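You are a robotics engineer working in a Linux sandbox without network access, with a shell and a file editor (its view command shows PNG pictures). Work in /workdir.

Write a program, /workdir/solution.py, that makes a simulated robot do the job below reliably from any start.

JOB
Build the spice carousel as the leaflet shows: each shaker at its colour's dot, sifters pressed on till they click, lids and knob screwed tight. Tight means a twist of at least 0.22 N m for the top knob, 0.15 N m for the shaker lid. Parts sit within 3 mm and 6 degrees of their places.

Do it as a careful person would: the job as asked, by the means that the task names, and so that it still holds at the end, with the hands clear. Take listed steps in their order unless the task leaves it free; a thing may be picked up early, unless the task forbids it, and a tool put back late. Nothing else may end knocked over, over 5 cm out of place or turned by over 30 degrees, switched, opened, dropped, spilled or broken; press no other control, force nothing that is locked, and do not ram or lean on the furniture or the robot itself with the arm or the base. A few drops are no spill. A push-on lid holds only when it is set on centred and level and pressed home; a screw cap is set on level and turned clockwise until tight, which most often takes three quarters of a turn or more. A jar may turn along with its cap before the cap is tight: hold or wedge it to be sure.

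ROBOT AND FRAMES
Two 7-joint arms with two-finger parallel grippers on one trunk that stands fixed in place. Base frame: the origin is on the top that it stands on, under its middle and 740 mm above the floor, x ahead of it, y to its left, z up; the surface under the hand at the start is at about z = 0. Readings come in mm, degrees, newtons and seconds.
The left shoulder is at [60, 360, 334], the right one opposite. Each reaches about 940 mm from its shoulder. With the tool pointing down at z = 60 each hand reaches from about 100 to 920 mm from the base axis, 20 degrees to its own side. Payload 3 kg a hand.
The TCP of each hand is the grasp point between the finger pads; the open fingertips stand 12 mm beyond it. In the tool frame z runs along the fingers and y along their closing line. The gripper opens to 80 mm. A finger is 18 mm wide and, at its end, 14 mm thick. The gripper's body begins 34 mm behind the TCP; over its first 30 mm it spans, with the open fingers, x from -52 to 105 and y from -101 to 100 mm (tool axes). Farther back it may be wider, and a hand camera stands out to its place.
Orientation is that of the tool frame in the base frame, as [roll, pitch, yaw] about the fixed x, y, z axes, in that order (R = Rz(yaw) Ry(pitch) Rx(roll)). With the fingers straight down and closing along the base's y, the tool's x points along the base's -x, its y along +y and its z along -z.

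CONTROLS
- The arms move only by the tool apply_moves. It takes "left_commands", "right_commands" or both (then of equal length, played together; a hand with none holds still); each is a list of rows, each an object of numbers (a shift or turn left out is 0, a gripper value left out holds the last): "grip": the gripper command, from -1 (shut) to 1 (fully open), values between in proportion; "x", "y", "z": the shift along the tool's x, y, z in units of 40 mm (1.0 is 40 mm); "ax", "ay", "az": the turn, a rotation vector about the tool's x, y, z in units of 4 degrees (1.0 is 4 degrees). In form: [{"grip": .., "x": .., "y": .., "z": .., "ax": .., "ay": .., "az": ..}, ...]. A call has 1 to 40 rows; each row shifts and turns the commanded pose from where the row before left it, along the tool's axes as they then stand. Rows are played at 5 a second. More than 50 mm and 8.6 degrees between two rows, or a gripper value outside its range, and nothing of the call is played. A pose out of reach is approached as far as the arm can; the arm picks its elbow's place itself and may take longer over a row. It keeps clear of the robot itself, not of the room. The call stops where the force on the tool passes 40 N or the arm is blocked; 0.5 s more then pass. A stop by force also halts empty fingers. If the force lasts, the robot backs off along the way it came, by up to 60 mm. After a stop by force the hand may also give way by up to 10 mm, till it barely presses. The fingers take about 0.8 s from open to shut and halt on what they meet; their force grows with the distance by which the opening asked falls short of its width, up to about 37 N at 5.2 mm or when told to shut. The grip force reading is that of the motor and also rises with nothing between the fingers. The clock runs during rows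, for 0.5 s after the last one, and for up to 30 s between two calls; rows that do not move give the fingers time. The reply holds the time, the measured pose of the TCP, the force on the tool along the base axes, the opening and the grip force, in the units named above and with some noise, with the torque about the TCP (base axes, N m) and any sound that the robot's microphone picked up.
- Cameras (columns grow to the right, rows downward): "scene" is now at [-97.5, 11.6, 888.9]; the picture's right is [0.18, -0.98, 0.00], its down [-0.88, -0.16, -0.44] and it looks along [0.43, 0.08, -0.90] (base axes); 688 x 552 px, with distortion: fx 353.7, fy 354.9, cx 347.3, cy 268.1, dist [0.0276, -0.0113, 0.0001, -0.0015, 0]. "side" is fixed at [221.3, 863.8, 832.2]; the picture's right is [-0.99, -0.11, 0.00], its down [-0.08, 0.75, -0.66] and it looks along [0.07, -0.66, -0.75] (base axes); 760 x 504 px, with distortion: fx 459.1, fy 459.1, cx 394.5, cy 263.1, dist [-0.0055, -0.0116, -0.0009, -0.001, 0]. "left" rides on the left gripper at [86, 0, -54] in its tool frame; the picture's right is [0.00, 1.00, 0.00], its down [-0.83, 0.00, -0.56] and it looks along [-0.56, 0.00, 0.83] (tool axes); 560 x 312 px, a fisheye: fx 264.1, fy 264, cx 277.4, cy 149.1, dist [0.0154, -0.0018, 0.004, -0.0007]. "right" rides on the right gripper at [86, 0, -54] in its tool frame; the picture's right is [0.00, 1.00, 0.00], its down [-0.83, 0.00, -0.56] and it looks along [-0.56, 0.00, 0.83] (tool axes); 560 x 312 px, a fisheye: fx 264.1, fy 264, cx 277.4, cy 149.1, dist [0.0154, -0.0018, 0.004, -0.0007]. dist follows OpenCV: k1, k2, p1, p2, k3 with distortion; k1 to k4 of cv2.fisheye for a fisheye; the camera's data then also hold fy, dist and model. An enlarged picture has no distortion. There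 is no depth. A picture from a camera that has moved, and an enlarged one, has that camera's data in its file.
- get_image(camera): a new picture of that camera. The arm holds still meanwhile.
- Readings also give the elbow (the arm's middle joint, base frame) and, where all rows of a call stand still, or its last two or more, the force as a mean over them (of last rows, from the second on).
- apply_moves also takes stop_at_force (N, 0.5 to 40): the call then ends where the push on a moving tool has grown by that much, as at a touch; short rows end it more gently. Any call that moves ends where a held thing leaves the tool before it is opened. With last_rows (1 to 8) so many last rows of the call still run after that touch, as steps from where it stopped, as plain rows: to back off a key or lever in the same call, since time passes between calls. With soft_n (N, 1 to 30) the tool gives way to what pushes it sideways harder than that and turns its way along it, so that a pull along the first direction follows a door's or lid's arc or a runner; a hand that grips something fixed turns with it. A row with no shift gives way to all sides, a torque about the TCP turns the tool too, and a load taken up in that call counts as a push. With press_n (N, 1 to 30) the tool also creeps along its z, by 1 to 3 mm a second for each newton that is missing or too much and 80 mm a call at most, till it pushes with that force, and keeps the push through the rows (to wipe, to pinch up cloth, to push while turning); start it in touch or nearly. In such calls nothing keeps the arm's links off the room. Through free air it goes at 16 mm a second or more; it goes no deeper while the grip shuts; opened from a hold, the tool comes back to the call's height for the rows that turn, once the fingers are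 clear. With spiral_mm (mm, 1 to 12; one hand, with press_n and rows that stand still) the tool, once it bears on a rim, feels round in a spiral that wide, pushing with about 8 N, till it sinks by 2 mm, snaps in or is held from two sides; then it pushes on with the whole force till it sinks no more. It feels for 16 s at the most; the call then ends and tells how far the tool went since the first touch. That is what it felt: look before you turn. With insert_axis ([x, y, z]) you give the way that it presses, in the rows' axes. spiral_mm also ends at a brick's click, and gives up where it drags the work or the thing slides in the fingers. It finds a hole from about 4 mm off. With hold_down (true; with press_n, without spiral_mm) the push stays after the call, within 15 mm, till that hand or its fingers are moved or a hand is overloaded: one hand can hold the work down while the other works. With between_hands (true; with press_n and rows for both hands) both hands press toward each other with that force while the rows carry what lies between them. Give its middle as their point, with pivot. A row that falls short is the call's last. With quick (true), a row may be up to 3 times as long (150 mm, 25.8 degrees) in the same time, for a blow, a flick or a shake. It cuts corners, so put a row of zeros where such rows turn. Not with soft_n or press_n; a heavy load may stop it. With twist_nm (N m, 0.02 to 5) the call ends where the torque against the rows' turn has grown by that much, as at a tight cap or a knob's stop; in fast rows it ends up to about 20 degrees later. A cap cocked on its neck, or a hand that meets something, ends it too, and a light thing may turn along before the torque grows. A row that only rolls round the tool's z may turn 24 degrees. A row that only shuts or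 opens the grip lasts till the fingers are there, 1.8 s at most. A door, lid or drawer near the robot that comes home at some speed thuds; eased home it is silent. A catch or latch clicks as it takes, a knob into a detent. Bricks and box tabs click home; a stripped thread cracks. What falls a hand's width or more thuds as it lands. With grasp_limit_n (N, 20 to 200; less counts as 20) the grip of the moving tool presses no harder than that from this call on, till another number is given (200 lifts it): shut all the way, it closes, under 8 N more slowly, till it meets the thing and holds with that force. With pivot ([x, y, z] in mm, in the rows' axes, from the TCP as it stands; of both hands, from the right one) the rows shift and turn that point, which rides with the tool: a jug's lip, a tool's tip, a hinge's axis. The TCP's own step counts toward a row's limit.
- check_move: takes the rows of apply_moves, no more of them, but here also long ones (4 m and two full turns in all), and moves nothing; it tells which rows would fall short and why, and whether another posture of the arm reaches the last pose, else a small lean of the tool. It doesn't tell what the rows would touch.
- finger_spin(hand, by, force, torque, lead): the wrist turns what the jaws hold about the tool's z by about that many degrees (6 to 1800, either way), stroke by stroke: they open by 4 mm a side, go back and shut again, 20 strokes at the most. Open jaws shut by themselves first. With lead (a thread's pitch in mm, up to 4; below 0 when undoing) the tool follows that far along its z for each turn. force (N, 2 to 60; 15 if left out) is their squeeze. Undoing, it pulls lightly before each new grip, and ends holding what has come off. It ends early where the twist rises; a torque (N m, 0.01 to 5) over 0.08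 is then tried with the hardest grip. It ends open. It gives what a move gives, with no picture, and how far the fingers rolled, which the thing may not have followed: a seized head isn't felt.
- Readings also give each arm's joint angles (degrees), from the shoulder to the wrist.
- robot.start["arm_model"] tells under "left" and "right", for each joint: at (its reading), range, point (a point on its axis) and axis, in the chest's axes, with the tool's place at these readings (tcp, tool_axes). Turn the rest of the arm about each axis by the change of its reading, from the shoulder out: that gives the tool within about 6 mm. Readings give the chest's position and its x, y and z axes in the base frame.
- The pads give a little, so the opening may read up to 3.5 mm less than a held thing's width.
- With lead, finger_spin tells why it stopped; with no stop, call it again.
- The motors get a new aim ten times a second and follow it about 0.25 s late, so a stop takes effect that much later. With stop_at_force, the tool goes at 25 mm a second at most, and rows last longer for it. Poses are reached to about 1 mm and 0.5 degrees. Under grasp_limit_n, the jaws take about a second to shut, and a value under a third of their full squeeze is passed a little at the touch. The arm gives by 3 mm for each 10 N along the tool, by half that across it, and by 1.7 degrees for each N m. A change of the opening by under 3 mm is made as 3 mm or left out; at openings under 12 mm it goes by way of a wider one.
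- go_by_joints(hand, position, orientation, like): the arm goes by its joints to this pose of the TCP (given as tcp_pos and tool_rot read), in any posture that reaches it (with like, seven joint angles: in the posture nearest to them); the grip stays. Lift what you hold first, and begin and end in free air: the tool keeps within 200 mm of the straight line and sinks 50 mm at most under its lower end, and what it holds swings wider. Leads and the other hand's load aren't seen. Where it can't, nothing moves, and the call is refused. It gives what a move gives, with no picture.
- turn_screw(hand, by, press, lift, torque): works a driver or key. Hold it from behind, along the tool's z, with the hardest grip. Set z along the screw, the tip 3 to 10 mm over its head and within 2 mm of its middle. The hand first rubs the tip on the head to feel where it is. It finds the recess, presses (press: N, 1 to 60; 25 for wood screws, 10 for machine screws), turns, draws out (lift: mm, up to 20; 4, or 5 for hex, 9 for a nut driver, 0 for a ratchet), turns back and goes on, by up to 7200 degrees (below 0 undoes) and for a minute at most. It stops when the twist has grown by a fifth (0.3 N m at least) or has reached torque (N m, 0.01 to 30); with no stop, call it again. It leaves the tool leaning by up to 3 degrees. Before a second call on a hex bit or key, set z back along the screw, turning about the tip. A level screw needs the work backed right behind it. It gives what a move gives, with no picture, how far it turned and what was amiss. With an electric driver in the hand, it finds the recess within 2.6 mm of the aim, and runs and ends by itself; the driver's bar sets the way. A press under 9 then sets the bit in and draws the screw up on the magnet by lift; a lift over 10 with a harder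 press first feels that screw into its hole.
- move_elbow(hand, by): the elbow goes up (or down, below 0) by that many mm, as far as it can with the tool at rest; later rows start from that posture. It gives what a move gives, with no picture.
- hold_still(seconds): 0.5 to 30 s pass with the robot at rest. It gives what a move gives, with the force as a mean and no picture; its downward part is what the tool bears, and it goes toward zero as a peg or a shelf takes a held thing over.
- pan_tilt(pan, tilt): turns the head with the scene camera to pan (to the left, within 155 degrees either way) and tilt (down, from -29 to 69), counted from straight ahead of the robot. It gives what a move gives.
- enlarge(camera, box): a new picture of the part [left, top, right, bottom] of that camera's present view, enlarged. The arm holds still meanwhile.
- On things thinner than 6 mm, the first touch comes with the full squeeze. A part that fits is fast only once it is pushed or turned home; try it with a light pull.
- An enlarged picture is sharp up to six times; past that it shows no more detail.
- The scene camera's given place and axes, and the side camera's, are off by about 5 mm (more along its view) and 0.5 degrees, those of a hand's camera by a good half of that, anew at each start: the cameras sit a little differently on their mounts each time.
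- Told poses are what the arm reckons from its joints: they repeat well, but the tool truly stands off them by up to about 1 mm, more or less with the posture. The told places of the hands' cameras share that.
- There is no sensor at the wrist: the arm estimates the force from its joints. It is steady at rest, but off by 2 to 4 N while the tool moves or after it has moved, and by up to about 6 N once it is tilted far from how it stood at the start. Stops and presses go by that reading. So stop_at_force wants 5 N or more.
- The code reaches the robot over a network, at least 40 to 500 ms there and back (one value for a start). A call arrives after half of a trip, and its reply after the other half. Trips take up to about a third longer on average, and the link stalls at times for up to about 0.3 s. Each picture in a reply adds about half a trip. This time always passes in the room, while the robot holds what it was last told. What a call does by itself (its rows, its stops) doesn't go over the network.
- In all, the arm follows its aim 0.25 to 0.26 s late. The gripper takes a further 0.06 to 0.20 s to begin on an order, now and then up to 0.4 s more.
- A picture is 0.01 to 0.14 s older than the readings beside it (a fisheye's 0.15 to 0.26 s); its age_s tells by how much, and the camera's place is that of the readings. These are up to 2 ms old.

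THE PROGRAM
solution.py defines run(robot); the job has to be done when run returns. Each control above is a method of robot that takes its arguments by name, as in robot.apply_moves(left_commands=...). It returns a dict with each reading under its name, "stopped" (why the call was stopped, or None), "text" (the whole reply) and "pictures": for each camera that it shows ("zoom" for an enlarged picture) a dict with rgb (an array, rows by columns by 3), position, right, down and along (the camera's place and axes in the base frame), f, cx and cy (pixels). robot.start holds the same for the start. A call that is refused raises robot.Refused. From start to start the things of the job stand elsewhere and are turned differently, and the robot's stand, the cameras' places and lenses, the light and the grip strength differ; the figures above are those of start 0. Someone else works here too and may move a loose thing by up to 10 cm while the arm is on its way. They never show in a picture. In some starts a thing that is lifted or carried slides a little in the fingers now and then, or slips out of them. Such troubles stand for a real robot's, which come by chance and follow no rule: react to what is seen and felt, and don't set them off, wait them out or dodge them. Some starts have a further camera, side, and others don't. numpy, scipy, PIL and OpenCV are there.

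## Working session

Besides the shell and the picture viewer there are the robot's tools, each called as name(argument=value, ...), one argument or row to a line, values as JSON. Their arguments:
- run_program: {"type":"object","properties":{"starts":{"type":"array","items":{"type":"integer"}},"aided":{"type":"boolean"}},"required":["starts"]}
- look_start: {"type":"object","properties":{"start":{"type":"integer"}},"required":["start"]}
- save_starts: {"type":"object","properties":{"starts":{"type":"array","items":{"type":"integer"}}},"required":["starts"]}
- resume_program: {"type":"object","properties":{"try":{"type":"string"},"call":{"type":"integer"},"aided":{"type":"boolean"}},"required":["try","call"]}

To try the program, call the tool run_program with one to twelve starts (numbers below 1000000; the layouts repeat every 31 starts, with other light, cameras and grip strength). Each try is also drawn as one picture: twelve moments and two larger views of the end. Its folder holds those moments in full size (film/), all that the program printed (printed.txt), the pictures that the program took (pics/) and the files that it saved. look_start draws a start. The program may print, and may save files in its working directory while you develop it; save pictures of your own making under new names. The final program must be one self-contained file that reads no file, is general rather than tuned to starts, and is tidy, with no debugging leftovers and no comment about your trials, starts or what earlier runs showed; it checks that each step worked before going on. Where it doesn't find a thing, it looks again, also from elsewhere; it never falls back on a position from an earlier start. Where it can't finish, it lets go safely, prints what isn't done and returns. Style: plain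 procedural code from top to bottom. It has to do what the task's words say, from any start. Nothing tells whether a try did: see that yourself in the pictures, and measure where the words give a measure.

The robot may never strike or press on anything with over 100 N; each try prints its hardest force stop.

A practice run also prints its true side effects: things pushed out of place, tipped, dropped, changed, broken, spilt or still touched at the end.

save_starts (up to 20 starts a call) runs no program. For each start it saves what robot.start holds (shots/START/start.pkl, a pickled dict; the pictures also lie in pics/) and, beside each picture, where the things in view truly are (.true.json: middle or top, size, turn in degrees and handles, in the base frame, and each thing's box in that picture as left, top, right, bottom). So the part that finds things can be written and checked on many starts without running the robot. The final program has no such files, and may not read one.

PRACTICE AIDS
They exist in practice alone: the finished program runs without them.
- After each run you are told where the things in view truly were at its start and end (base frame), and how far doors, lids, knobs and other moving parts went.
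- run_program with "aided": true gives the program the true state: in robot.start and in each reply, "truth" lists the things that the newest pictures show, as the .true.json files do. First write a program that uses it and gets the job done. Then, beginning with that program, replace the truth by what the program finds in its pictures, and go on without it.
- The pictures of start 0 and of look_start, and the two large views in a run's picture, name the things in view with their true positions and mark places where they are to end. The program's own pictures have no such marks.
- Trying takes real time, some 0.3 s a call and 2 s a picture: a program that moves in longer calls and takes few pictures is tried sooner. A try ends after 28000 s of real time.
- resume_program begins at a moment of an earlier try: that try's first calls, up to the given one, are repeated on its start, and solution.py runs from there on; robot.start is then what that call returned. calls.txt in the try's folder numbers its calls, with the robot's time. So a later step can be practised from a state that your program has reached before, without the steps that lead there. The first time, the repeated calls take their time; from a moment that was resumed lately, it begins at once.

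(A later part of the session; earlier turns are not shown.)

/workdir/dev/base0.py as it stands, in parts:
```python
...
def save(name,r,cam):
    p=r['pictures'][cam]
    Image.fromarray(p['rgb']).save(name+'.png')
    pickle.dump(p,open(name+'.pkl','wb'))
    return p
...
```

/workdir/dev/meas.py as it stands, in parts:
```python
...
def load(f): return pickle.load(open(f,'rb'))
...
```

```bash
cd /workdir; cat src/p7_work.py
```

```text
# ---------------------------------------------------------------- handling parts

def fit_in_hand(picture, kind, pose, reach):
    """A held part's pose in a picture, free to have slid, swung and spun between the fingers."""
    axes, middle = picture['tool'][:3, :3].T, picture['tool'][:3, 3]
    wide = [(np.arange(-28, 29, 4), [0]), ([0], np.arange(SYMMETRY[kind] + 1) - SYMMETRY[kind] / 2)]
    for swings, spins in wide * (reach > 5) + [(np.arange(-3, 4, 1.5), [0])]:
        edges = edges_in_view(picture, kind, pose)
        if len(edges[0]) < 12:
            return pose, 0.0
        poses = [nudged(pose, middle, np.r_[0, 0, 0, swing * axes[1]]) @ turn(z=spin)
                 for swing in sorted(swings, key=abs) for spin in spins]
        pose, step = coarse_match(picture, edges, poses, axes[[0, 2]], reach)
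        reach = 2 * step
    freedom = [np.r_[3 * axes[0], 0, 0, 0], np.r_[0.3 * axes[1], 0, 0, 0], np.r_[2 * axes[2], 0, 0, 0],
               np.r_[0, 0, 0, 3 * axes[1]]]
    if SYMMETRY[kind]:
        freedom += [np.r_[0, 0, 0, 3 * pose[:3, 2]], np.r_[0, 0, 0, 0.5 * axes[0]]]
    pose = refine([(picture, edges)], pose, freedom, 0.5)
    return pose, agreement(picture, pose, edges)


def snap_load(hand, kind, pose):
    height = RIMS[kind][0][1]
    return snap(hand, carry(pose, [0, 0, height / 2]), 1.15 * max(RADIUS[kind], height / 2) + 8)


def look_in_hand(hand):
    """Measures anew how the part sits in the fingers, against the look that it had when taken.

    Tells whether it could be made out.
    """
    load = hands[hand]['load']
    kind, pose = load['thing']['kind'], tool(hand) @ load['grip'] @ inverse(load['bias'])
    picture = snap_load(hand, kind, pose)
    seen, worth = fit_in_hand(picture, kind, pose, 2)
    for spin in sorted({SYMMETRY[kind] * sixths / 6 for sixths in range(-2, 3)}, key=abs):
        if worth < 0.88 * load['worth']:
            seen, worth = max((seen, worth), fit_in_hand(picture, kind, pose @ turn(z=spin), 12), key=lambda fit: fit[1])
    if worth > 0.6 * load['worth']:
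        load['grip'] = inverse(tool(hand)) @ seen @ load['bias']
    return worth > 0.6 * load['worth']


def take(hand, thing, grasp):
    """Grips a loose thing and notes how it sits in the fingers. One that is not plainly upright may be askew."""
    kind, pose, level = thing['kind'], thing['pose'], level_of(thing['pose'])
    grip, askew = inverse(grasp) @ pose, level or has_fallen(pose)
    travel(hand, grasp @ shift(z=-70), opening(kind, grip))
    if not level:
        pose, worth = locate(hand, thing, 8, SYMMETRY[kind] / 8)
        if worth < (0.4 if askew else 0.5) or apart(pose[:3, 3], thing['pose'][:3, 3]) > 7:
            lose_sight_of(thing)
            raise Setback('the %s is no longer where it was' % kind)
        pose[2, 3] *= askew
        way = top_of(kind, pose) - top_of(kind, thing['pose'])
        grasp, thing['pose'] = shift(*way[:2]) @ grasp, pose
    go(hand, [grasp], rest=1)
    go(hand, [], 0)
    if abs(gap_of(hand) - width_in(kind, grip)) > 3.5:
        raise Setback('the fingers have missed the %s' % kind)
    across = unit(tool(hand)[:3, 1] * [1, 1, 0])
    pose = shift(*across * (across @ (tool(hand) - pose @ inverse(grip))[:3, 3])) @ pose
    seen, worth = fit_in_hand(snap_load(hand, kind, pose), kind, pose, 8 if level else 3)
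    if SYMMETRY[kind]:
        pose = pose @ turn(z=bearing((inverse(pose) @ seen)[:3, 0]))
    if askew:
        pose = seen
    elif apart(top_of(kind, seen), top_of(kind, pose)) > 1:
        pose = shift(*(top_of(kind, seen) - top_of(kind, pose))[:2]) @ pose
    hands[hand]['load'] = dict(thing=thing, grip=inverse(tool(hand)) @ pose, bias=inverse(seen) @ pose, worth=worth)


def lift(hand):
    """Raises the gripped part straight off the table or out of a seat, then backs away along the fingers."""
    rise = 26 if level_of(hands[hand]['load']['thing']['pose']) else 6
    go(hand, [shift(z=rise) @ tool(hand), shift(z=rise) @ tool(hand) @ shift(z=rise - 70)], stride=20)


def let_go(hand, rise=65):
    """Opens the fingers where they stand and draws the hand up."""
    thing, grip = hands[hand]['load']['thing'], hands[hand]['load']['grip']
    thing['pose'], hands[hand]['load'] = upright(tool(hand) @ grip), None
    move(hand, [], opening(thing['kind'], grip))
    go(hand, [shift(z=rise) @ tool(hand)], stride=24, rest=2)


def put_down(hand, spot):
    """Sets the held part down on a spot of the table."""
    load = hands[hand]['load']
    worth, angle, _ = best_placing(hand, load['thing'], load['grip'], spot)
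    if worth <= 0:
        raise Setback('no room to set the %s down' % load['thing']['kind'])
    travel(hand, over_seat(load['grip'], spot, angle, hover_height(spot)))
    sure = look_in_hand(hand)
    go(hand, [over_seat(load['grip'], spot, angle, 8 if sure else 25)], stride=24, rest=2)
    move(hand, [over_seat(load['grip'], spot, angle, -2 if sure else -20)], stride=1, stop_at_force=7)
    check_load(hand)
    let_go(hand)
    load['thing']['pose'] = seat_pose(spot) @ turn(z=angle) @ spot['attitude']


def follow_carousel(hand, reach=8):
    """Looks where the carousel stands now and moves what is known of its parts along.

    Tells whether it was there.
    """
    base = base_part()
    pose, worth = locate(hand, base, reach, min(reach, SYMMETRY[base['kind']] / 2))
    if worth > 0.42:
        pose[2, 3] = base['pose'][2, 3]
        change = upright(pose @ inverse(base['pose']))
        for part in fitted():
            part['pose'] = change @ part['pose']
    return worth > 0.42


def height_over(hand, seat):
    """How far the held part is above its seat."""
    return (tool(hand) @ hands[hand]['load']['grip'])[2, 3] - seat_pose(seat)[2, 3]


def tilt_in(hand):
    """How far the held part is off level."""
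    return tilt_of(tool(hand) @ hands[hand]['load']['grip'])


def downwards(hand):
    return -tool(hand)[2, :3]


def sight_seat(hand, kind, mate):
    """Looks, from over the seat, where the part that bears it stands now."""
    if kind != 'rack' and not follow_carousel(hand):
        raise Setback('the carousel is not where it was')
    if mate['kind'] not in ('foot', 'rack'):
        pose, worth = locate(hand, mate, 4, SYMMETRY[mate['kind']] / 15)
        if worth < 0.42:
            raise Setback('the %s is not where it was' % mate['kind'])
        mate['pose'] = pose


def close_in(hand, seat, angle, height):
    """Measures the grip anew and, if the hand then has room, brings the part to this height over its seat."""
    load = hands[hand]['load']
    if not look_in_hand(hand):
        raise Setback('the %s does not sit in the fingers as it should' % load['thing']['kind'])
    roomy = placing_ease(hand, load['thing'], load['grip'], seat, angle) > 0
    if roomy:
        go(hand, [over_seat(load['grip'], seat, angle, height)], stride=24, rest=2)
    return roomy


def bring(hand, seat):
    """Lifts the gripped part and sets it on its seat, or over the rod. Tells how far the hand can turn it there."""
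    load = hands[hand]['load']
    kind = load['thing']['kind']
    lift(hand)
    for attempt in range(4):
        worth, angle, stroke = best_placing(hand, load['thing'], load['grip'], seat)
        if worth <= 0:
            raise Setback('no room to set the %s on its place' % kind)
        travel(hand, over_seat(load['grip'], seat, angle, hover_height(seat)))
        sight_seat(hand, kind, seat['mate'])
        if (close_in(hand, seat, angle, seat['meets'] + 12) and close_in(hand, seat, angle, seat['meets'] + 4)
                and lower_onto(hand, seat, angle, attempt or kind != 'shaker')):
            return stroke
        go(hand, [shift(z=hover_height(seat) - height_over(hand, seat)) @ tool(hand)], stride=15)
    raise Setback('the %s will not go onto its place' % kind)


def lower_onto(hand, seat, angle, feel):
    """Lowers the held part till it sinks no more and, with feel, finds the way in. Tells whether it is down."""
    load = hands[hand]['load']
    kind = load['thing']['kind']
    if kind == 'sifter':
        return hook_on(hand, seat, angle)
    goal = lowest_pose(kind, load['grip'], seat, angle)
    if kind not in ('ring', 'rack'):
        goal = shift(z=seat['rests'] - 2) @ goal
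    for _ in range(4):
        before = height_over(hand, seat)
        move(hand, [goal], stride=3, stop_at_force=7)
        check_load(hand)
        if not seat['rests'] + 2 < height_over(hand, seat) < before - 0.5:
            break
    if feel and height_over(hand, seat) > seat['rests'] + 2:
        move(hand, [], rest=5, press_n=8, spiral_mm=3, insert_axis=downwards(hand).tolist())
        check_load(hand)
        if height_over(hand, seat) < seat['meets'] - 2:
            move(hand, [shift(z=goal[2, 3] - tool(hand)[2, 3]) @ tool(hand)], stop_at_force=8)
    return height_over(hand, seat) < seat['rests'] + 2


def clicked():
    return 'snap' in bot['heard'] or 'click' in bot['heard']


def hook_on(hand, seat, angle):
    """Slips the held sifter over its shaker's mouth. Tells whether it is down and level."""
    load, bot['heard'] = hands[hand]['load'], ''
    move(hand, hooking(load['grip'], seat, angle), stride=3, rest=1)
    check_load(hand)
    return clicked() or look_in_hand(hand) and height_over(hand, seat) < seat['rests'] + 2 and tilt_in(hand) < 4


def press_sifter(hand, seat):
    """Lets the sifter go and presses it with the shut fingertips till it clicks."""
    let_go(hand, 28)
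    slant = lean_of(tool(hand))
    touch = hand_pose(carry(seat_pose(seat), [0, 0, HEIGHT['sifter'] + 5]), heading_of(tool(hand)), slant)
    touch = touch @ shift(-9 * np.sign(slant), 0, -12)
    go(hand, [shift(z=6) @ touch], 0, rest=4)
    idle, step = push_of(hand), rows_through(np.eye(4), [shift(*1.4 * downwards(hand))], 40)
    move(hand, [touch], rest=1, stride=4)
    for _ in range(14):
        if clicked() or bot['stopped'] or push_of(hand) - idle > 30:
            break
        call('apply_moves', **{hand + '_commands': step})
    hands[hand]['aim'] = tool(hand)
    move(hand, [shift(z=20) @ tool(hand)], stride=10)
    go(hand, [shift(z=40) @ tool(hand)], opening('sifter'), rest=2)


def swing_round(hand, centre, angle, sink=0.0, **options):
    """Turns the tool about the vertical through a point, anticlockwise, sinking as it goes."""
    start, count = hands[hand]['aim'], int(abs(angle) / 8.2) + 1
    return move(hand, [shift(z=-sink * share) @ spun(start, centre, angle * share)
                       for share in np.linspace(0, 1, count + 1)[1:]], **options)


def twist(hand, asked):
    """The torque against a clockwise turn, by the reading and by the wrist's lag behind the asked heading."""
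    reading = -np.array(bot[hand + '_moment']) @ tool(hand)[:3, 2]
    return (reading + wrap(heading_of(tool(hand)) - asked) / WRIST_GIVE) / 2


def tighten(hand, centre, asked, angle, torque):
    """Turns clockwise in small steps, pushing so that the carousel stays. Tells whether the twist was reached."""
    idle, twists = push_of(hand), []
    for turned in range(3, int(angle) + 1, 3):
        if swing_round(hand, centre, -3, np.clip((idle + 8 - push_of(hand)) * ARM_GIVE, 0, 1)):
            break
        twists.append(twist(hand, asked - turned))
        if len(twists) > 2 and np.mean(twists[-3:]) > torque:
            move(hand, [shift(z=max(push_of(hand) - idle, 0) * ARM_GIVE) @ hands[hand]['aim']])
            return True
    return False


def grip_anew(hand, kind, centre, pose):
    """Opens the fingers, turns the hand back to the pose and shuts them again."""
    load, hands[hand]['load'] = hands[hand]['load'], None
    move(hand, [], opening(kind))
    swing_round(hand, centre, (heading_of(pose) - heading_of(tool(hand)) + 20) % 360 - 20, rest=2)
    settle_at(hand, pose)
    go(hand, [], 0)
    if abs(gap_of(hand) - GRIP[kind][1]) > 3.5:
        raise Setback('the fingers have missed the %s' % kind)
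    hands[hand]['load'] = load


def screw_down(hand, seat, stroke, free):
    """Turns the held knob or lid clockwise, stroke by stroke. Tells after how many degrees it was tight, or None.

    For the first degrees the thread runs free; the twist felt there is the measure for the rest.
    It gives up where the part sinks too far or pulls the hand off the axis.
    """
    load, start, idle = hands[hand]['load'], tool(hand), [0.1]
    kind, centre = load['thing']['kind'], (start @ load['grip'])[:3, 3]
    for turned in range(0, int(free) + 720, stroke):
        if turned:
            grip_anew(hand, kind, centre, shift(z=tool(hand)[2, 3] - start[2, 3]) @ start)
            centre = (tool(hand) @ load['grip'])[:3, 3]
        quick, asked = np.clip(free - turned, 0, stroke), heading_of(tool(hand))
        move(hand, [shift(z=-1.5) @ hands[hand]['aim']])
        if quick and swing_round(hand, centre, -quick, seat['pitch'] * quick / 360, rest=1, twist_nm=0.7):
            free = 0
            continue
        if quick:
            idle.append(twist(hand, asked - quick))
        if tighten(hand, centre, asked - quick, stroke - quick, seat['torque'] + np.median(idle)):
            return turned + stroke
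        if height_over(hand, seat) < -4 or apart((tool(hand) @ load['grip'])[:3, 3], centre) > 3.2:
            break
    return None
```

```bash
cd /workdir; cat src/p8_job.py
```

```text
# ---------------------------------------------------------------- the job

def recover():
    """Frees the hands after a setback: what is still held is put down, and they rise."""
    for hand in HANDS:
        load = hands[hand]['load']
        hands[hand]['aim'] = tool(hand)
        if has_lost(hand):
            load['thing']['pose'] = upright(tool(hand) @ load['grip'])
            lose_sight_of(load['thing'])
            hands[hand]['load'] = load = None
        if load:
            thing = load['thing']
            spots = itertools.chain(*free_spots(thing, hand), [spot_at(place_of(thing))] * (not level_of(thing['pose'])))
            spot = next((spot for spot in spots if best_placing(hand, thing, load['grip'], spot)[0] > 3), None)
            if not spot:
                raise Setback('no free spot for the %s' % thing['kind'])
            put_down(hand, spot)
        elif tool(hand)[2, 3] < 200:
            move(hand, [], min(max(gap_of(hand) + 13, 40), 80))
            move(hand, [tool(hand) @ shift(z=-50)], stride=20)


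def persist(step, *arguments):
    """Carries out a step, and after a setback frees the hands and tries again. Tells whether it worked."""
    bot['barred'], deadline = [], bot['time_s'] + PATIENCE
    for attempt in itertools.takewhile(lambda _: bot['time_s'] < deadline, range(12)):
        try:
            if attempt:
                recover()
            if attempt == 7:
                bot['barred'] = []
            bot['attempt'] = attempt
            step(*arguments)
            return True
        except (Setback, bot['robot'].Refused) as setback:
            print('%.0f s: %s' % (bot['time_s'], setback))
    return False


def fresh(kind, key):
    """The loose part of this kind that the key ranks first, upright and just seen from near by."""
    for _ in range(4):
        gather()
        thing = min(loose(kind), key=key)
        if level_of(thing['pose']) or (thing := confirm(thing)) and not has_fallen(thing['pose']):
            return thing
    raise Setback('the %s cannot be made out' % kind)


def carry_to(thing, spots):
    """Takes a thing to one of the spots. Tells whether there was a way."""
    plan = plan_carry(thing, spots)
    if plan:
        hand, grasp, spot = plan
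        take(hand, thing, grasp)
        lift(hand)
        put_down(hand, spot)
    return bool(plan)


def set_aside(thing, seats=()):
    """Moves a thing to where it is out of the way and easier to take or, if it is hemmed in, a neighbour."""
    for other in sorted(loose(), key=lambda other: apart(place_of(other), place_of(thing))):
        if apart(place_of(other), place_of(thing)) < ELBOW_ROOM + RADIUS[other['kind']]:
            hand = next_hand(other, seats if other is thing else ())
            if any(carry_to(other, spots) for spots in free_spots(other, hand, thing)):
                return
    raise Setback('no way to take the %s' % thing['kind'])


def gather():
    """Finds the parts that have gone astray, and stands up those that have fallen over."""
    for _ in range(8):
        search(lambda: not missing(things), [bot['last_seen']])
        if not fallen():
            return
        thing = confirm(fallen()[0])
        if thing and has_fallen(thing['pose']):
            set_aside(thing)
            confirm(thing)
    raise Setback('a part that has fallen over cannot be stood up')


def stand_foot():
    """The foot is stood where both hands can work on it, with nothing in the way."""
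    if bot['site'] is None:
        bot['site'] = choose_site(fresh('foot', lambda thing: thing['blur']))
    for _ in range(14):
        gather()
        look_round(bot['site'])
        crowd = [thing for thing in loose() if thing['kind'] != 'foot' and is_in_the_way(thing)]
        if crowd:
            thing = confirm(max(crowd, key=lambda thing: HEIGHT[thing['kind']]))
            if thing:
                set_aside(thing)
        else:
            foot = fresh('foot', lambda thing: thing['blur'])
            if apart(place_of(foot), bot['site']) < 8:
                foot.update(fitted=True, pose=shift(*place_of(foot)[:2]))
                return
            if not carry_to(foot, [spot_at(bot['site'])]):
                set_aside(foot)
    raise Setback('the place for the carousel is not clear yet')


def look_at_seats(picture, kind):
    """Notes a missing part that has come to lie on a seat: as fitted if sliding down the rod is all it needs."""
    things[:] = [thing for thing in things if thing['fitted'] or not level_of(thing['pose'])]
    stacked = kind in ('ring', 'rack', 'sleeve')
    for seat in open_seats(kind) if kind in missing(things) else ():
        best = (0.55, None)
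        for height in (0,) if stacked else (seat['rests'], seat['meets']):
            guess = shift(z=height) @ seat_pose(seat)
            pose, worth = match_part(picture, kind, guess, 4, SYMMETRY[kind] / 2, solids_of(fitted()))
            if worth > best[0] and looks_like(picture, LOOKS[kind][:1], guess, table_colour(picture)):
                best = (worth + 0.1, shift(*guess[:3, 3] - pose[:3, 3]) @ pose)
        if best[1] is not None:
            things.append(dict(kind=kind, pose=best[1], fitted=stacked, mate=seat['mate'], blur=0, seen=bot['time_s']))


def find_carousel():
    """Looks where the carousel stands, what lies on its seats and which pocket has which dot."""
    for hand in viewpoints(place_of(base_part())):
        base = base_part()
        found = follow_carousel(hand, 25) or follow_carousel(hand, 110)
        if found and base['kind'] == 'rack' and not fitted('shaker'):
            found = base['pockets'] = read_dots(bot['picture'], base['pose'], screens_round(hand, base, things))
        if found or due()[0] == 'rack':
            look_at_seats(bot['picture'], due()[0])
        if found:
            base['fitted'] = len(fitted()) > 1 or apart(place_of(base), bot['site']) < 15
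            return
    raise Setback('the carousel cannot be made out')


def open_seats(kind):
    """The seats that wait for a part of this kind."""
    if kind == 'shaker':
        rack, taken = base_part(), [shaker['spice'] for shaker in fitted('shaker')]
        return [dict(seat_on(rack, kind, pocket), spice=name) for name, pocket in rack['pockets'].items()
                if name not in taken]
    return [seat_on(mate, kind) for mate in fitted(FIT[kind]['on'])
            if not any(part['mate'] is mate for part in fitted(kind))]


def check_seated(hand, thing, seat, sure=False):
    """Looks whether a part sits on its seat, as a click or a twist may have made sure, and notes it as fitted."""
    kind, goal = thing['kind'], seat_pose(seat)
    thing['pose'] = goal
    pose, worth = locate(hand, thing, 4, {'rack': 36, 'shaker': 6}.get(kind, 0))
    seated = worth > 0.42 and apart(pose[:3, 3], goal[:3, 3]) < 3.5 and abs(pose[2, 3] - goal[2, 3]) < 2.3
    if not (seated or sure):
        lose_sight_of(thing)
        raise Setback('the %s does not sit on its place' % kind)
    if seated:
        thing['pose'] = shift(z=goal[2, 3] - pose[2, 3]) @ pose
    thing.update(fitted=True, mate=seat['mate'], spice=seat.get('spice'))


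def next_part(kind):
    """A loose part of this kind and the plan to take it to its seat; one that is badly placed is first moved."""
    for _ in range(3):
        thing = fresh(kind, lambda thing: apart(place_of(thing), bot['site']))
        spice = name_spice(thing) if kind == 'shaker' else None
        seats = [seat for seat in open_seats(kind) if seat.get('spice') == spice]
        beneath = [seat for seat in seats if apart(seat_pose(seat)[:3, 3], place_of(thing)) < 10]
        plan = plan_carry(thing, beneath or seats)
        if plan:
            return thing, *plan
        set_aside(thing, seats)
    raise Setback('no way to bring the %s to its place' % kind)


def fit_stacked(thing, hand, grasp, seat):
    """Puts the ring, rack or sleeve over the rod, or a shaker into its pocket."""
    if thing['kind'] == 'rack':
        grip = inverse(grasp) @ thing['pose']
        travel(hand, shift(z=100) @ lowest_pose('rack', grip, seat, best_placing(hand, thing, grip, seat)[1]))
        if not follow_carousel(hand):
            raise Setback('the foot is not where it was')
    take(hand, thing, grasp)
    bring(hand, seat)
    let_go(hand)
    check_seated(hand, thing, seat)


def fit_sifter(thing, hand, grasp, seat):
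    take(hand, thing, grasp)
    bring(hand, seat)
    press_sifter(hand, seat)
    check_seated(hand, thing, seat, clicked())


def fit_screwed(thing, hand, grasp, seat):
    """Screws the knob or a lid tight. One that sits on its thread already is not lifted off."""
    grip, on_seat = inverse(grasp) @ thing['pose'], level_of(thing['pose'])
    if on_seat:
        _, angle, stroke = best_placing(hand, thing, grip, seat)
        grasp = over_seat(grip, seat, angle, on_seat - seat_pose(seat)[2, 3])
    take(hand, thing, grasp)
    if on_seat and height_over(hand, seat) < seat['rests'] + 2.5 and tilt_in(hand) < 6:
        free = max(height_over(hand, seat) - 1.5, 0) * 360 / seat['pitch']
    else:
        stroke, free = bring(hand, seat), seat['thread'] - 15
    turned = screw_down(hand, seat, stroke, free)
    if turned and thing['kind'] == 'lid':
        swing_round(hand, seat_pose(seat)[:3, 3], 5.5)
    let_go(hand)
    if not turned:
        raise Setback('the %s has not become tight' % thing['kind'])
    check_seated(hand, thing, seat, turned > seat['thread'] - 60)


def advance():
    """Does the leaflet's next step."""
    things[:] = [thing for thing in things if thing['fitted'] or thing['kind'] in due()]
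    if fitted() and (bot['attempt'] or due()[0] == 'shaker' and not fitted('shaker')):
        find_carousel()
    if fitted():
        kind = due()[0]
        fit = fit_screwed if 'pitch' in FIT[kind] else fit_sifter if kind == 'sifter' else fit_stacked
        fit(*next_part(kind))
    else:
        stand_foot()


def withdraw():
    recover()
    park_both()


def run(robot):
    set_up(robot)
    if survey():
        while due() and persist(advance):
            pass
    if not persist(withdraw):
        for hand in HANDS:
            if hands[hand]['load']:
                move(hand, [shift(z=-tool(hand)[2, 3]) @ tool(hand)], stride=5, stop_at_force=6)
                move(hand, [], 80)
                move(hand, [shift(z=100) @ tool(hand)], stride=20)
    for kind in due():
        print('not done: %d x %s' % (COUNT[kind] - len(fitted(kind)), kind))
```

```bash
cd /workdir; cat src/p6_look.py; cat dev/fake3.py; cat dev/build.py
```

```text
# ---------------------------------------------------------------- going about and looking

def has_lost(hand):
    load = hands[hand]['load']
    return load and gap_of(hand) < width_in(load['thing']['kind'], load['grip']) - 5


def check_load(hand):
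    if has_lost(hand):
        raise Setback('the %s has slipped out of the fingers' % hands[hand]['load']['thing']['kind'])


def go(hand, poses, gap=None, **options):
    """A move through free air. Downwards it is slow, and ends at a touch."""
    if poses and poses[-1][2, 3] < hands[hand]['aim'][2, 3] - 3:
        options.update(stop_at_force=12)
    move(hand, poses, gap, **options)
    check_load(hand)
    if poses and (bot['stopped'] or length(tool(hand)[:3, 3] - poses[-1][:3, 3]) > 7):
        bot['barred'].append((hand, poses[-1]))
        raise Setback('the %s hand has not got where it should' % hand)


def settle_at(hand, pose):
    """Corrects what a long move has left of an error."""
    for _ in range(3):
        if length(tool(hand)[:3, 3] - pose[:3, 3]) > 0.7:
            go(hand, [pose], rest=2)


def swing_to(hand, pose, halvings=2):
    """Goes to a pose by the joints, which keeps the elbow where the plans reckon with it.

    Where the robot refuses that, the way is halved.
    """
    joints = posture(hand, pose)[0]
    angles = Rotation.from_matrix(pose[:3, :3]).as_euler('xyz', degrees=True)
    try:
        call('go_by_joints', hand=hand, position=pose[:3, 3].tolist(), orientation=angles.tolist(), like=joints.tolist())
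        note_aim(hand, pose)
    except bot['robot'].Refused:
        if not halvings:
            raise Setback('the %s arm finds no way' % hand) from None
        for station in (forward(hand, (joints_of(hand) + joints) / 2)[0], pose):
            swing_to(hand, station, halvings - 1)
    check_load(hand)
    if bot['stopped']:
        raise Setback('the %s hand was %s' % (hand, bot['stopped']))


def cross_to(hand, goal, gap):
    """Takes a hand up, across and down to a pose. An elbow that has swung far out is first brought back."""
    if abs(joints_of(hand)[2]) > 55:
        swing_to(hand, shift(z=70) @ tool(hand))
    top, stations = route(hand, goal, max(gap or 0, gap_of(hand)))
    stride = 36 if hands[hand]['load'] else 48
    if top[2, 3] > hands[hand]['aim'][2, 3] + 3:
        go(hand, [top], stride=stride)
    for station in stations:
        swing_to(hand, station)
    go(hand, [goal], gap, stride=stride, rest=2)


def park(hand):
    goal = hand_pose(*PARK[hand])
    if length(tool(hand)[:3, 3] - goal[:3, 3]) > 15:
        if not room:
            go(hand, [shift(z=goal[2, 3] - tool(hand)[2, 3]) @ tool(hand)])
        cross_to(hand, goal, 80)


def travel(hand, goal, gap=None):
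    """Takes a hand to a pose in free air, with the other one out of the way."""
    park(other_hand(hand))
    bot['working'] = hand
    step = inverse(hands[hand]['aim']) @ goal
    try:
        if length(step[:2, 3]) < 20 and length(rotation_vector(step)) < 8:
            go(hand, [goal], gap, stride=36, rest=2)
        else:
            cross_to(hand, goal, gap)
    except Setback:
        if not has_lost(hand):
            bot['barred'].append((hand, goal))
        raise
    if length(tool(hand)[:3, 3] - goal[:3, 3]) > 2:
        settle_at(hand, goal)


def look_round(point, aside=0, only=None):
    """Looks at the table round a point with a hand's camera."""
    hand, pose = view_pose(point, aside, only)
    if hand:
        travel(hand, pose, 80)
        take_in(snap(hand, [*point[:2], 25], 175))


def park_both():
    for hand in HANDS:
        park(hand)


def look_from_head():
    park_both()
    for x, y in itertools.product((190, 520), (-380, -50, 280, 610)):
        take_in(scene_snap((x, y, 0), 230))


def search(found, hints):
    """Looks at the hinted places and then all over the table, from two sides, till found() holds."""
    table = bot['table']
    grid = [np.array([x, y, 0]) for x in np.linspace(130, table['back'] - 140, 3)
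            for y in np.linspace(table['right'] + 110, table['left'] - 130, 6)]
    grid.sort(key=lambda place: apart(hints, place).min())
    for aside in (0, 100):
        for index, place in enumerate(list(hints) + grid):
            if found():
                return
            if index == len(hints) + 2:
                look_from_head()
            if not found():
                look_round(place, aside)
    if not found():
        raise Setback('a part is nowhere to be seen')


def confirm(thing, only=None):
    """Looks at a loose thing from near by. Gives it as it now stands, or None if it is not there."""
    for aside in (0, 100):
        began = bot['time_s']
        look_round(place_of(thing), aside, only)
        same = [other for other in loose(thing['kind'])
                if other['seen'] > began and apart(place_of(other), place_of(thing)) < 30]
        if same:
            return min(same, key=lambda other: apart(place_of(other), place_of(thing)))
        if not any(other is thing for other in things):
            return None
    lose_sight_of(thing)
    return None


def screens_round(hand, thing, some):
    """What may hide a thing from a hand's camera: the room, the hand's load and these things."""
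    load = hands[hand]['load']
    screens = solids_of(other for other in some if other is not thing and other is not (load and load['thing'])
                        and apart(place_of(other), place_of(thing)) < 200)
    if load:
        screens += part_solids(load['thing']['kind'], tool(hand) @ load['grip'])
    return screens + room[2:] + trunk


def locate(hand, thing, reach, swing=0):
    """A close look at an upright thing near its known pose: its pose and how well that agrees."""
    kind = thing['kind']
    bot['picture'] = snap(hand, carry(thing['pose'], [0, 0, 0.7 * RIMS[kind][0][1]]),
                          1.15 * max(RADIUS[kind], 0.55 * RIMS[kind][0][1]) + reach)
    if thing['fitted']:
        screens = screens_round(hand, thing, loose()), solids_of(part for part in fitted() if part is not thing)
    else:
        screens = screens_round(hand, thing, things), ()
    return match_part(bot['picture'], kind, thing['pose'], reach, swing, *screens)


def viewpoints(point, **options):
    """Takes a hand to one side of a point after the other, and yields the hand each time."""
    for aside in np.roll((0, 70, -70, 140), -(bot['attempt'] // 2)):
        hand, pose = view_pose(point, aside, **options)
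        if hand:
            travel(hand, pose, 80)
            yield hand


def name_spice(shaker):
    """Reads a shaker's label from the side; None if that cannot be done where it stands."""
    for hand in viewpoints(place_of(shaker), leans=(10, 0, -8)):
        pose, worth = locate(hand, shaker, 10, 6)
        spice = worth > 0.5 and read_label(bot['picture'], pose, screens_round(hand, shaker, things))
        if spice:
            return spice
    return None


def views_round(hand, mark):
    """Poses from which a hand's camera sees a part from several sides and distances."""
    arm, top = hands[hand], top_of(mark['kind'], mark['pose'])
    middle = bearing(top - arm['shoulder']) + 180 + np.sign(arm['axes'][6, 2]) * arm['limits'][6].mean() / 2
    solids, views = obstacles(None), []
    for roll, lean, height, aside in ((60, 0, 150, 20), (60, -15, 70, -20), (10, -15, 150, 0), (0, 0, 70, 20),
                                      (-50, -15, 100, -20), (-100, 0, 70, 0), (-100, -15, 150, -30)):
        poses = [hand_pose(top + [0, 0, height + extra] + aside * towards(middle + roll + 90), middle + roll, lean)
                 for extra in (0, 40, 80)]
        views += [pose for pose in poses if ease(hand, [pose], hand_points(80), solids, 15) > 15][:1]
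    return views


def calibrate(hand):
    """Finds how the hand's camera sits on its mount, from several views of one part."""
    marks = sorted((thing for thing in loose() if thing['kind'] in ('ring', 'sifter', 'lid', 'knob')),
                   key=lambda thing: abs(apart(place_of(thing), hands[hand]['shoulder']) - 500)
                   + 60 * (thing['kind'] in ('lid', 'knob')) + 90 * (7 - len(views_round(hand, thing))))
    mark = marks and confirm(marks[bot['attempt'] % len(marks)], [hand])
    if not mark:
        raise Setback('no part to check the camera on')
    top, views = top_of(mark['kind'], mark['pose']) * [0, 0, 1], []
    for pose in views_round(hand, mark):
        travel(hand, pose)
        seen, worth = locate(hand, mark, 8)
        if worth > 0.55:
            views.append((bot['picture'], carry(inverse(bot['picture']['camera']), seen[:3, 3] + top)))
            mark['pose'] = shift(*place_of(mark)[:2], seen[2, 3])

    def misfit(values):
        errors = [values[:3] / 3, values[3:6] / 0.5, values[8:] / 0.3]
        for picture, seen in views:
            error = carry(inverse(mounted_camera(picture['tool'], picture['told'], values[:6])), values[6:] + top) - seen
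            depth = error @ unit(seen)
            errors += [(error - depth * unit(seen)) / 0.25, [depth]]
        return np.concatenate(errors)

    fit = least_squares(misfit, np.r_[np.zeros(6), place_of(mark)])
    if len(views) < 5 or np.abs(fit.fun).max() > 4:
        raise Setback('the views of the %s do not agree' % mark['kind'])
    hands[hand]['mount'] = fit.x[:6]
    look_round(place_of(mark), 0, [hand])


def correct_head(overview, from_head):
    """Finds the head camera's error from parts that the hands have seen too, and takes it out."""
    eye = overview['camera'][:3, 3]
    pairs = [(top_of(old['kind'], old['pose']), top_of(new['kind'], new['pose']))
             for old in from_head for new in loose(old['kind'])
             if new['seen'] > old['seen'] and apart(place_of(old), place_of(new)) < 28]

    def error_of(values):
        return shift(*(eye + values[:3])) @ turn(*values[3:]) @ shift(*-eye)

    def corrected(point, error):
        origin, end = carry(error, eye), carry(error, point)
        return origin + (end - origin) * (point[2] - origin[2]) / (end[2] - origin[2])

    def misfit(values):
        errors = [(corrected(old, error_of(values)) - new)[:2] / 1.5 for old, new in pairs]
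        return np.concatenate([values[:3] / 6, values[3:] / 0.5] + errors)

    bot['head_error'] = error_of(least_squares(misfit, np.zeros(6), loss='soft_l1').x)
    for old in from_head:
        top = top_of(old['kind'], old['pose'])
        old['pose'] = shift(*(corrected(top, bot['head_error']) - top)) @ old['pose']
    overview['camera'] = bot['head_error'] @ overview['camera']
    map_room(overview)


def find_all():
    """Looks for the parts that the robot itself hides from its head."""
    eye = np.array(bot['robot'].start['pictures']['scene']['position'])
    hints = [np.array([110.0, 0, 0])]
    for hand in HANDS:
        shoulder = hands[hand]['shoulder']
        hints.append(shoulder * [1, 1, 0] + 230 * towards(bearing(shoulder - eye) / 2))
    search(lambda: not missing(things), hints)


def survey():
    """Maps the room and the parts, and finds the cameras' errors. Tells whether that worked."""
    if not persist(park_both):
        return False
    overview = scene_snap((450, 130, 0), 640)
    map_room(overview)
    look_from_head()
    from_head = list(things)
    if not all(persist(calibrate, hand) for hand in HANDS):
        return False
    correct_head(overview, from_head)
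    if not persist(find_all):
        return False
    map_clutter(overview, from_head + things)
    return True


#!/usr/bin/env python3
"""fake3.py x,y ...: the last sifter at this place, with the carousel built"""
exec(open("/workdir/dev/cases.py").read())
_route = route
def route(hand, goal, gap):
    try: return _route(hand, goal, gap)
    except Setback:
        s = hands[hand]['aim']; load = hands[hand]['load']; pts = hand_points(round(gap))
        f = lambda p: '(%s h%.0f l%.0f)' % (p[:3, 3].round(), heading_of(p), lean_of(p))
        if os.environ.get('V'): print('NOWAY', hand, load and load['thing']['kind'], f(s), f(goal), [[round(float(ease(hand, [shift(z=u) @ p], pts, obstacles(None, load and load['thing']), -50)), 1) for u in range(0, 260, 35)] for p in (s, goal)], file=sys.stderr)
        raise
for a in sys.argv[1:]:
    p = tuple(map(int, a.split(',')))
    c = list(CASES[18]); c[3] = (0, 2, 3, 4); c[4] = [p]; c[5] = [(560, -200), (560, -300), (480, 500), (560, 560), (400, 600)]
    end_state(18, *c); t0 = time.time(); out = io.StringIO()
    with contextlib.redirect_stdout(out): ok = persist(advance); ok2 = persist(withdraw)
    msgs = [l.split(': ', 1)[1] for l in out.getvalue().splitlines()]
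    print(a, 'ok' if ok and ok2 else 'FAIL', '%.0fs' % (time.time() - t0), W['moves'], {m: msgs.count(m) for m in msgs} or '', W['log'][:2] or '', flush=True)
#!/usr/bin/env python3
"""build.py [extra files...]: concatenates src/p*.py (+ extras) into solution.py"""
import glob, sys
parts = sorted(glob.glob('/workdir/src/p*.py')) + sys.argv[1:]
text = ''.join(open(f).read() for f in parts).rstrip('\n') + '\n'
compile(text, 'solution.py', 'exec')
open('/workdir/solution.py', 'w').write(text)
print(len(text.splitlines()), 'lines')
```

```bash
cd /workdir; python3 dev/build.py; (V=1 timeout 280 python3 dev/fake3.py 10,205 2>&1 | sort | uniq -c | cut -c1-330 | head -12) & (V=1 timeout 280 python3 dev/fake3.py 10,-205 2>&1 | sort | uniq -c | cut -c1-330 | head -12); wait
```

```text
2122 lines
      1 10,205 FAIL 114s ['sifter[ 10 205]>[220 -60]', 'sifter[ 10 205]>[ 200 -120]', 'sifter[ 10 205]>[200 -20]', 'sifter[ 10 205]>[280 -80]', 'sifter[ 10 205]>[ 240 -160]', 'sifter[ 10 205]>[ 320 -120]', 'sifter[ 10 205]>[ 200 -180]', 'sifter[ 10 205]>[ 300 -180]', 'sifter[ 10 205]>[ 260 -220]', 'sifter[ 10 205]>[360 -80]', 's
      1 NOWAY left None ([290. 700. 400.] h240 l-0) ([-95. 182. 247.] h12 l-42) [[40.0, 40.0, 40.0, 40.0, 40.0, 40.0, 40.0, 40.0], [40.0, 40.0, 40.0, 39.4, 37.0, 34.9, 33.1, 31.7]]
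      2 NOWAY left sifter ([-34. 180.  68.] h30 l-45) ([ 201. -175.  145.] h260 l-45) [[4.7, 6.7, 11.7, 11.3, 8.9, 7.2, 6.9, 6.6], [21.6, 7.5, 6.5, 6.7, 12.9, 7.2, 7.2, 13.1]]
      2 NOWAY left sifter ([-34. 180.  68.] h30 l-45) ([ 205. -121.  145.] h170 l-45) [[4.7, 6.7, 11.7, 11.3, 8.9, 7.2, 6.9, 6.6], [27.2, 7.0, 5.4, 4.2, 2.1, 2.3, 2.3, 2.1]]
      2 NOWAY left sifter ([-34. 180.  68.] h30 l-45) ([ 245. -160.  145.] h180 l-45) [[4.7, 6.7, 11.7, 11.3, 8.9, 7.2, 6.9, 6.6], [11.5, 4.6, -1.4, -14.2, -24.8, -31.0, -31.2, -31.3]]
      2 NOWAY left sifter ([-34. 180.  68.] h30 l-45) ([ 261. -215.  145.] h260 l-45) [[4.7, 6.7, 11.7, 11.3, 8.9, 7.2, 6.9, 6.6], [40.0, 31.5, 14.4, 7.0, 6.3, 4.7, 4.0, 3.9]]
      2 NOWAY left sifter ([-34. 180.  68.] h30 l-45) ([ 297. -176.  145.] h-50 l-45) [[4.7, 6.7, 11.7, 11.3, 8.9, 7.2, 6.9, 6.6], [37.9, 21.4, 11.9, 8.2, 8.2, 8.3, 13.0, 22.1]]
      2 NOWAY left sifter ([-34. 180.  68.] h30 l-45) ([ 325. -121.  145.] h170 l-45) [[4.7, 6.7, 11.7, 11.3, 8.9, 7.2, 6.9, 6.6], [21.0, 5.9, -3.6, -14.0, -14.2, -14.2, -14.2, -14.2]]
      2 NOWAY left sifter ([-34. 180.  68.] h30 l-45) ([ 355. -157.  145.] h-30 l-45) [[4.7, 6.7, 11.7, 11.3, 8.9, 7.2, 6.9, 6.6], [40.0, 40.0, 32.8, 11.1, 6.8, 6.8, 6.8, 6.8]]
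      1 NOWAY left sifter ([-34. 180.  68.] h30 l-45) ([165. -63. 145.] h150 l-45) [[4.7, 6.7, 11.7, 11.3, 8.9, 7.2, 6.9, 6.6], [26.9, 17.1, 10.4, 8.9, 8.9, 9.0, 11.3, 19.1]]
      2 NOWAY left sifter ([-34. 180.  68.] h30 l-45) ([200. -25. 145.] h90 l-45) [[4.7, 6.7, 11.7, 11.3, 8.9, 7.2, 6.9, 6.6], [3.4, 2.9, 3.3, 4.4, 4.6, 5.4, 15.6, 15.0]]
      2 NOWAY left sifter ([-34. 180.  68.] h30 l-45) ([223. -65. 145.] h120 l-45) [[4.7, 6.7, 11.7, 11.3, 8.9, 7.2, 6.9, 6.6], [20.2, 6.0, 4.2, 3.9, 3.9, 3.9, 3.9, 3.9]]
      1 10,-205 FAIL 262s ['sifter[  10 -205]>[ 360 -100]', 'sifter[  10 -205]>[ 460 -280]', 'sifter[  10 -205]>[ 400 -160]', 'sifter[  10 -205]>[ 460 -440]', 'sifter[  10 -205]>[ 460 -380]', 'sifter[  10 -205]>[300 -80]', 'sifter[  10 -205]>[240 -60]', 'sifter[  10 -205]>[ 440 -480]', 'sifter[  10 -205]>[ 500 -400]', 'sifter[  
      1 NOWAY right None ([ 430. -330.  400.] h180 l-0) ([ -95. -182.  247.] h-12 l-42) [[40.0, 40.0, 40.0, 40.0, 40.0, 40.0, 40.0, 40.0], [40.0, 40.0, 40.0, 39.4, 37.0, 34.9, 33.1, 31.7]]
      2 NOWAY right sifter ([ -42. -186.   63.] h-20 l-50) ([ 326. -138.  144.] h200 l-50) [[5.9, 7.2, 17.3, 19.3, 27.1, 26.4, 24.3, 22.2], [40.0, 40.0, 40.0, 40.0, 40.0, 40.0, 40.0, 40.0]]
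      2 NOWAY right sifter ([ -42. -186.   63.] h-20 l-50) ([ 359. -106.  144.] h80 l-50) [[5.9, 7.2, 17.3, 19.3, 27.1, 26.4, 24.3, 22.2], [20.2, 14.5, 13.8, 13.2, 12.9, 16.3, 20.2, 26.2]]
      2 NOWAY right sifter ([ -42. -186.   63.] h-20 l-50) ([ 398. -166.  144.] h70 l-50) [[5.9, 7.2, 17.3, 19.3, 27.1, 26.4, 24.3, 22.2], [18.8, 13.1, 12.6, 11.3, 11.3, 15.6, 19.6, 25.7]]
      2 NOWAY right sifter ([ -42. -186.   63.] h-20 l-50) ([ 434. -482.  144.] h20 l-50) [[5.9, 7.2, 17.3, 19.3, 27.1, 26.4, 24.3, 22.2], [18.9, 15.1, 14.3, 13.6, 12.7, 15.8, 18.9, 18.9]]
      2 NOWAY right sifter ([ -42. -186.   63.] h-20 l-50) ([ 454. -382.  144.] h20 l-50) [[5.9, 7.2, 17.3, 19.3, 27.1, 26.4, 24.3, 22.2], [21.9, 19.2, 20.1, 19.5, 13.6, 7.5, 9.4, 6.3]]
      2 NOWAY right sifter ([ -42. -186.   63.] h-20 l-50) ([ 456. -285.  144.] h50 l-50) [[5.9, 7.2, 17.3, 19.3, 27.1, 26.4, 24.3, 22.2], [28.0, 21.6, 19.8, 20.6, 19.7, 20.8, 24.3, 30.0]]
      2 NOWAY right sifter ([ -42. -186.   63.] h-20 l-50) ([ 464. -435.  144.] h230 l-50) [[5.9, 7.2, 17.3, 19.3, 27.1, 26.4, 24.3, 22.2], [40.0, 40.0, 40.0, 40.0, 40.0, 40.0, 40.0, 40.0]]
      1 NOWAY right sifter ([ -42. -186.   63.] h-20 l-50) ([ 475. -244.  144.] h40 l-50) [[5.9, 7.2, 17.3, 19.3, 27.1, 26.4, 24.3, 22.2], [40.0, 40.0, 37.7, 35.1, 31.9, 28.7, 27.4, 24.1]]
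      2 NOWAY right sifter ([ -42. -186.   63.] h-20 l-50) ([ 475. -496.  144.] h-40 l-50) [[5.9, 7.2, 17.3, 19.3, 27.1, 26.4, 24.3, 22.2], [40.0, 40.0, 40.0, 39.3, 36.0, 32.0, 29.2, 30.2]]
      2 NOWAY right sifter ([ -42. -186.   63.] h-20 l-50) ([ 495. -397.  144.] h-30 l-50) [[5.9, 7.2, 17.3, 19.3, 27.1, 26.4, 24.3, 22.2], [40.0, 40.0, 39.5, 36.9, 33.9, 31.0, 30.1, 32.1]]
```

```bash
cd /workdir; ls shots | tr '\n' ' '; cat > /tmp/dist.py <<'E'
import json,glob,os,numpy as np
seen={}
for d in sorted(glob.glob('shots/*'),key=lambda d:int(os.path.basename(d))):
    s=int(os.path.basename(d)); L=s%31
    if L in seen: continue
    pts={}
    for f in glob.glob(d+'/**/*.true.json',recursive=True):
        j=json.load(open(f))
        th=j['things'] if isinstance(j,dict) else j
        for t in th:
            p=t.get('middle') or t.get('top')
            if p: pts[(t['name'],round(p[0]),round(p[1]))]=p
    seen[L]=pts
print(sorted(seen))
for L,pts in sorted(seen.items()):
    print(L,[(n[:14],x,y) for (n,x,y) in pts if x<110 and x>-100])
E
python3 /tmp/dist.py
```

```text
0 1 10 11 12 13 14 15 18 19 2 20 21 3 4 5 6 7 8 9 [0, 1, 2, 3, 4, 5, 6, 7, 8, 9, 10, 11, 12, 13, 14, 15, 18, 19, 20, 21]
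0 []
1 []
2 []
3 []
4 []
5 []
6 []
7 []
8 []
9 []
10 []
11 []
12 []
13 []
14 []
15 []
18 []
19 []
20 []
21 []
```

```bash
cd /workdir; ls shots/18 shots/18/*/ | head -20; f=$(find shots/18 -name '*scene*.true.json' | head -1); head -c 700 $f
```

```text
shots/18:
pics
start.pkl

shots/18/pics/:
000_left.json
000_left.png
000_left.true.json
000_right.json
000_right.png
000_right.true.json
000_scene.json
000_scene.png
000_scene.true.json
000_side.json
000_side.png
000_side.true.json
{"time_s": 0.0, "things": [{"name": "carousel foot", "centre": [260.0, 113.0, 79.0], "size": [128.0, 128.0, 157.0], "yaw": -124.0, "tilt": 0, "foot_top_z": [0.0, 157.0], "box": [309, 270, 353, 315]}, {"name": "glide ring", "centre": [12.0, 98.0, 5.0], "size": [52.0, 49.0, 9.0], "yaw": 101.0, "tilt": 0, "foot_top_z": [0.0, 9.0], "box": [311, 373, 332, 395]}, {"name": "jar rack", "centre": [320.0, 469.0, 31.0], "size": [216.0, 216.0, 62.0], "yaw": 163.0, "tilt": 0, "foot_top_z": [0.0, 62.0], "box": [192, 227, 256, 294]}, {"name": "handle sleeve", "centre": [448.0, 218.0, 30.0], "size": [26.0, 25.0, 60.0], "yaw": 15.0, "tilt": 0, "foot_top_z": [0.0, 60.0], "box": [302, 222, 313, 239]}, {"name":
```

```bash
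cd /workdir; sed -i "s/t.get('middle') or t.get('top')/t.get('centre')/" /tmp/dist.py; cat >> /tmp/dist.py <<'E'
from PIL import Image, ImageDraw
im=Image.new('RGB',(900,560),'white'); d=ImageDraw.Draw(im)
P=lambda x,y:(450-y*0.5,470-x*0.5)
for c in ((60,360),(60,-360)):
    a=P(c[0]+100,c[1]+100); b=P(c[0]-100,c[1]-100); d.ellipse([a,b],outline='red')
d.ellipse([P(49,49),P(-49,-49)],outline='red')
for L,pts in seen.items():
    for (n,x,y) in pts:
        u,v=P(x,y); d.ellipse([u-2,v-2,u+2,v+2],fill='blue' if 'sift' in n else 'black')
im.save('v/a.png')
E
python3 /tmp/dist.py | cut -c1-220
```

```text
[0, 1, 2, 3, 4, 5, 6, 7, 8, 9, 10, 11, 12, 13, 14, 15, 18, 19, 20, 21]
0 []
1 []
2 [('sifter', 83, 36)]
3 []
4 []
5 []
6 []
7 [('sifter', 109, 66)]
8 [('sifter', 93, 111)]
9 []
10 [('handle sleeve', 99, 137)]
11 []
12 []
13 [('sifter', 98, -6)]
14 []
15 []
18 [('glide ring', 12, 98), ('sifter', 26, -112)]
19 [('sifter', 95, -11), ('sifter', 61, -135)]
20 [('sifter', 72, 129)]
21 []
```

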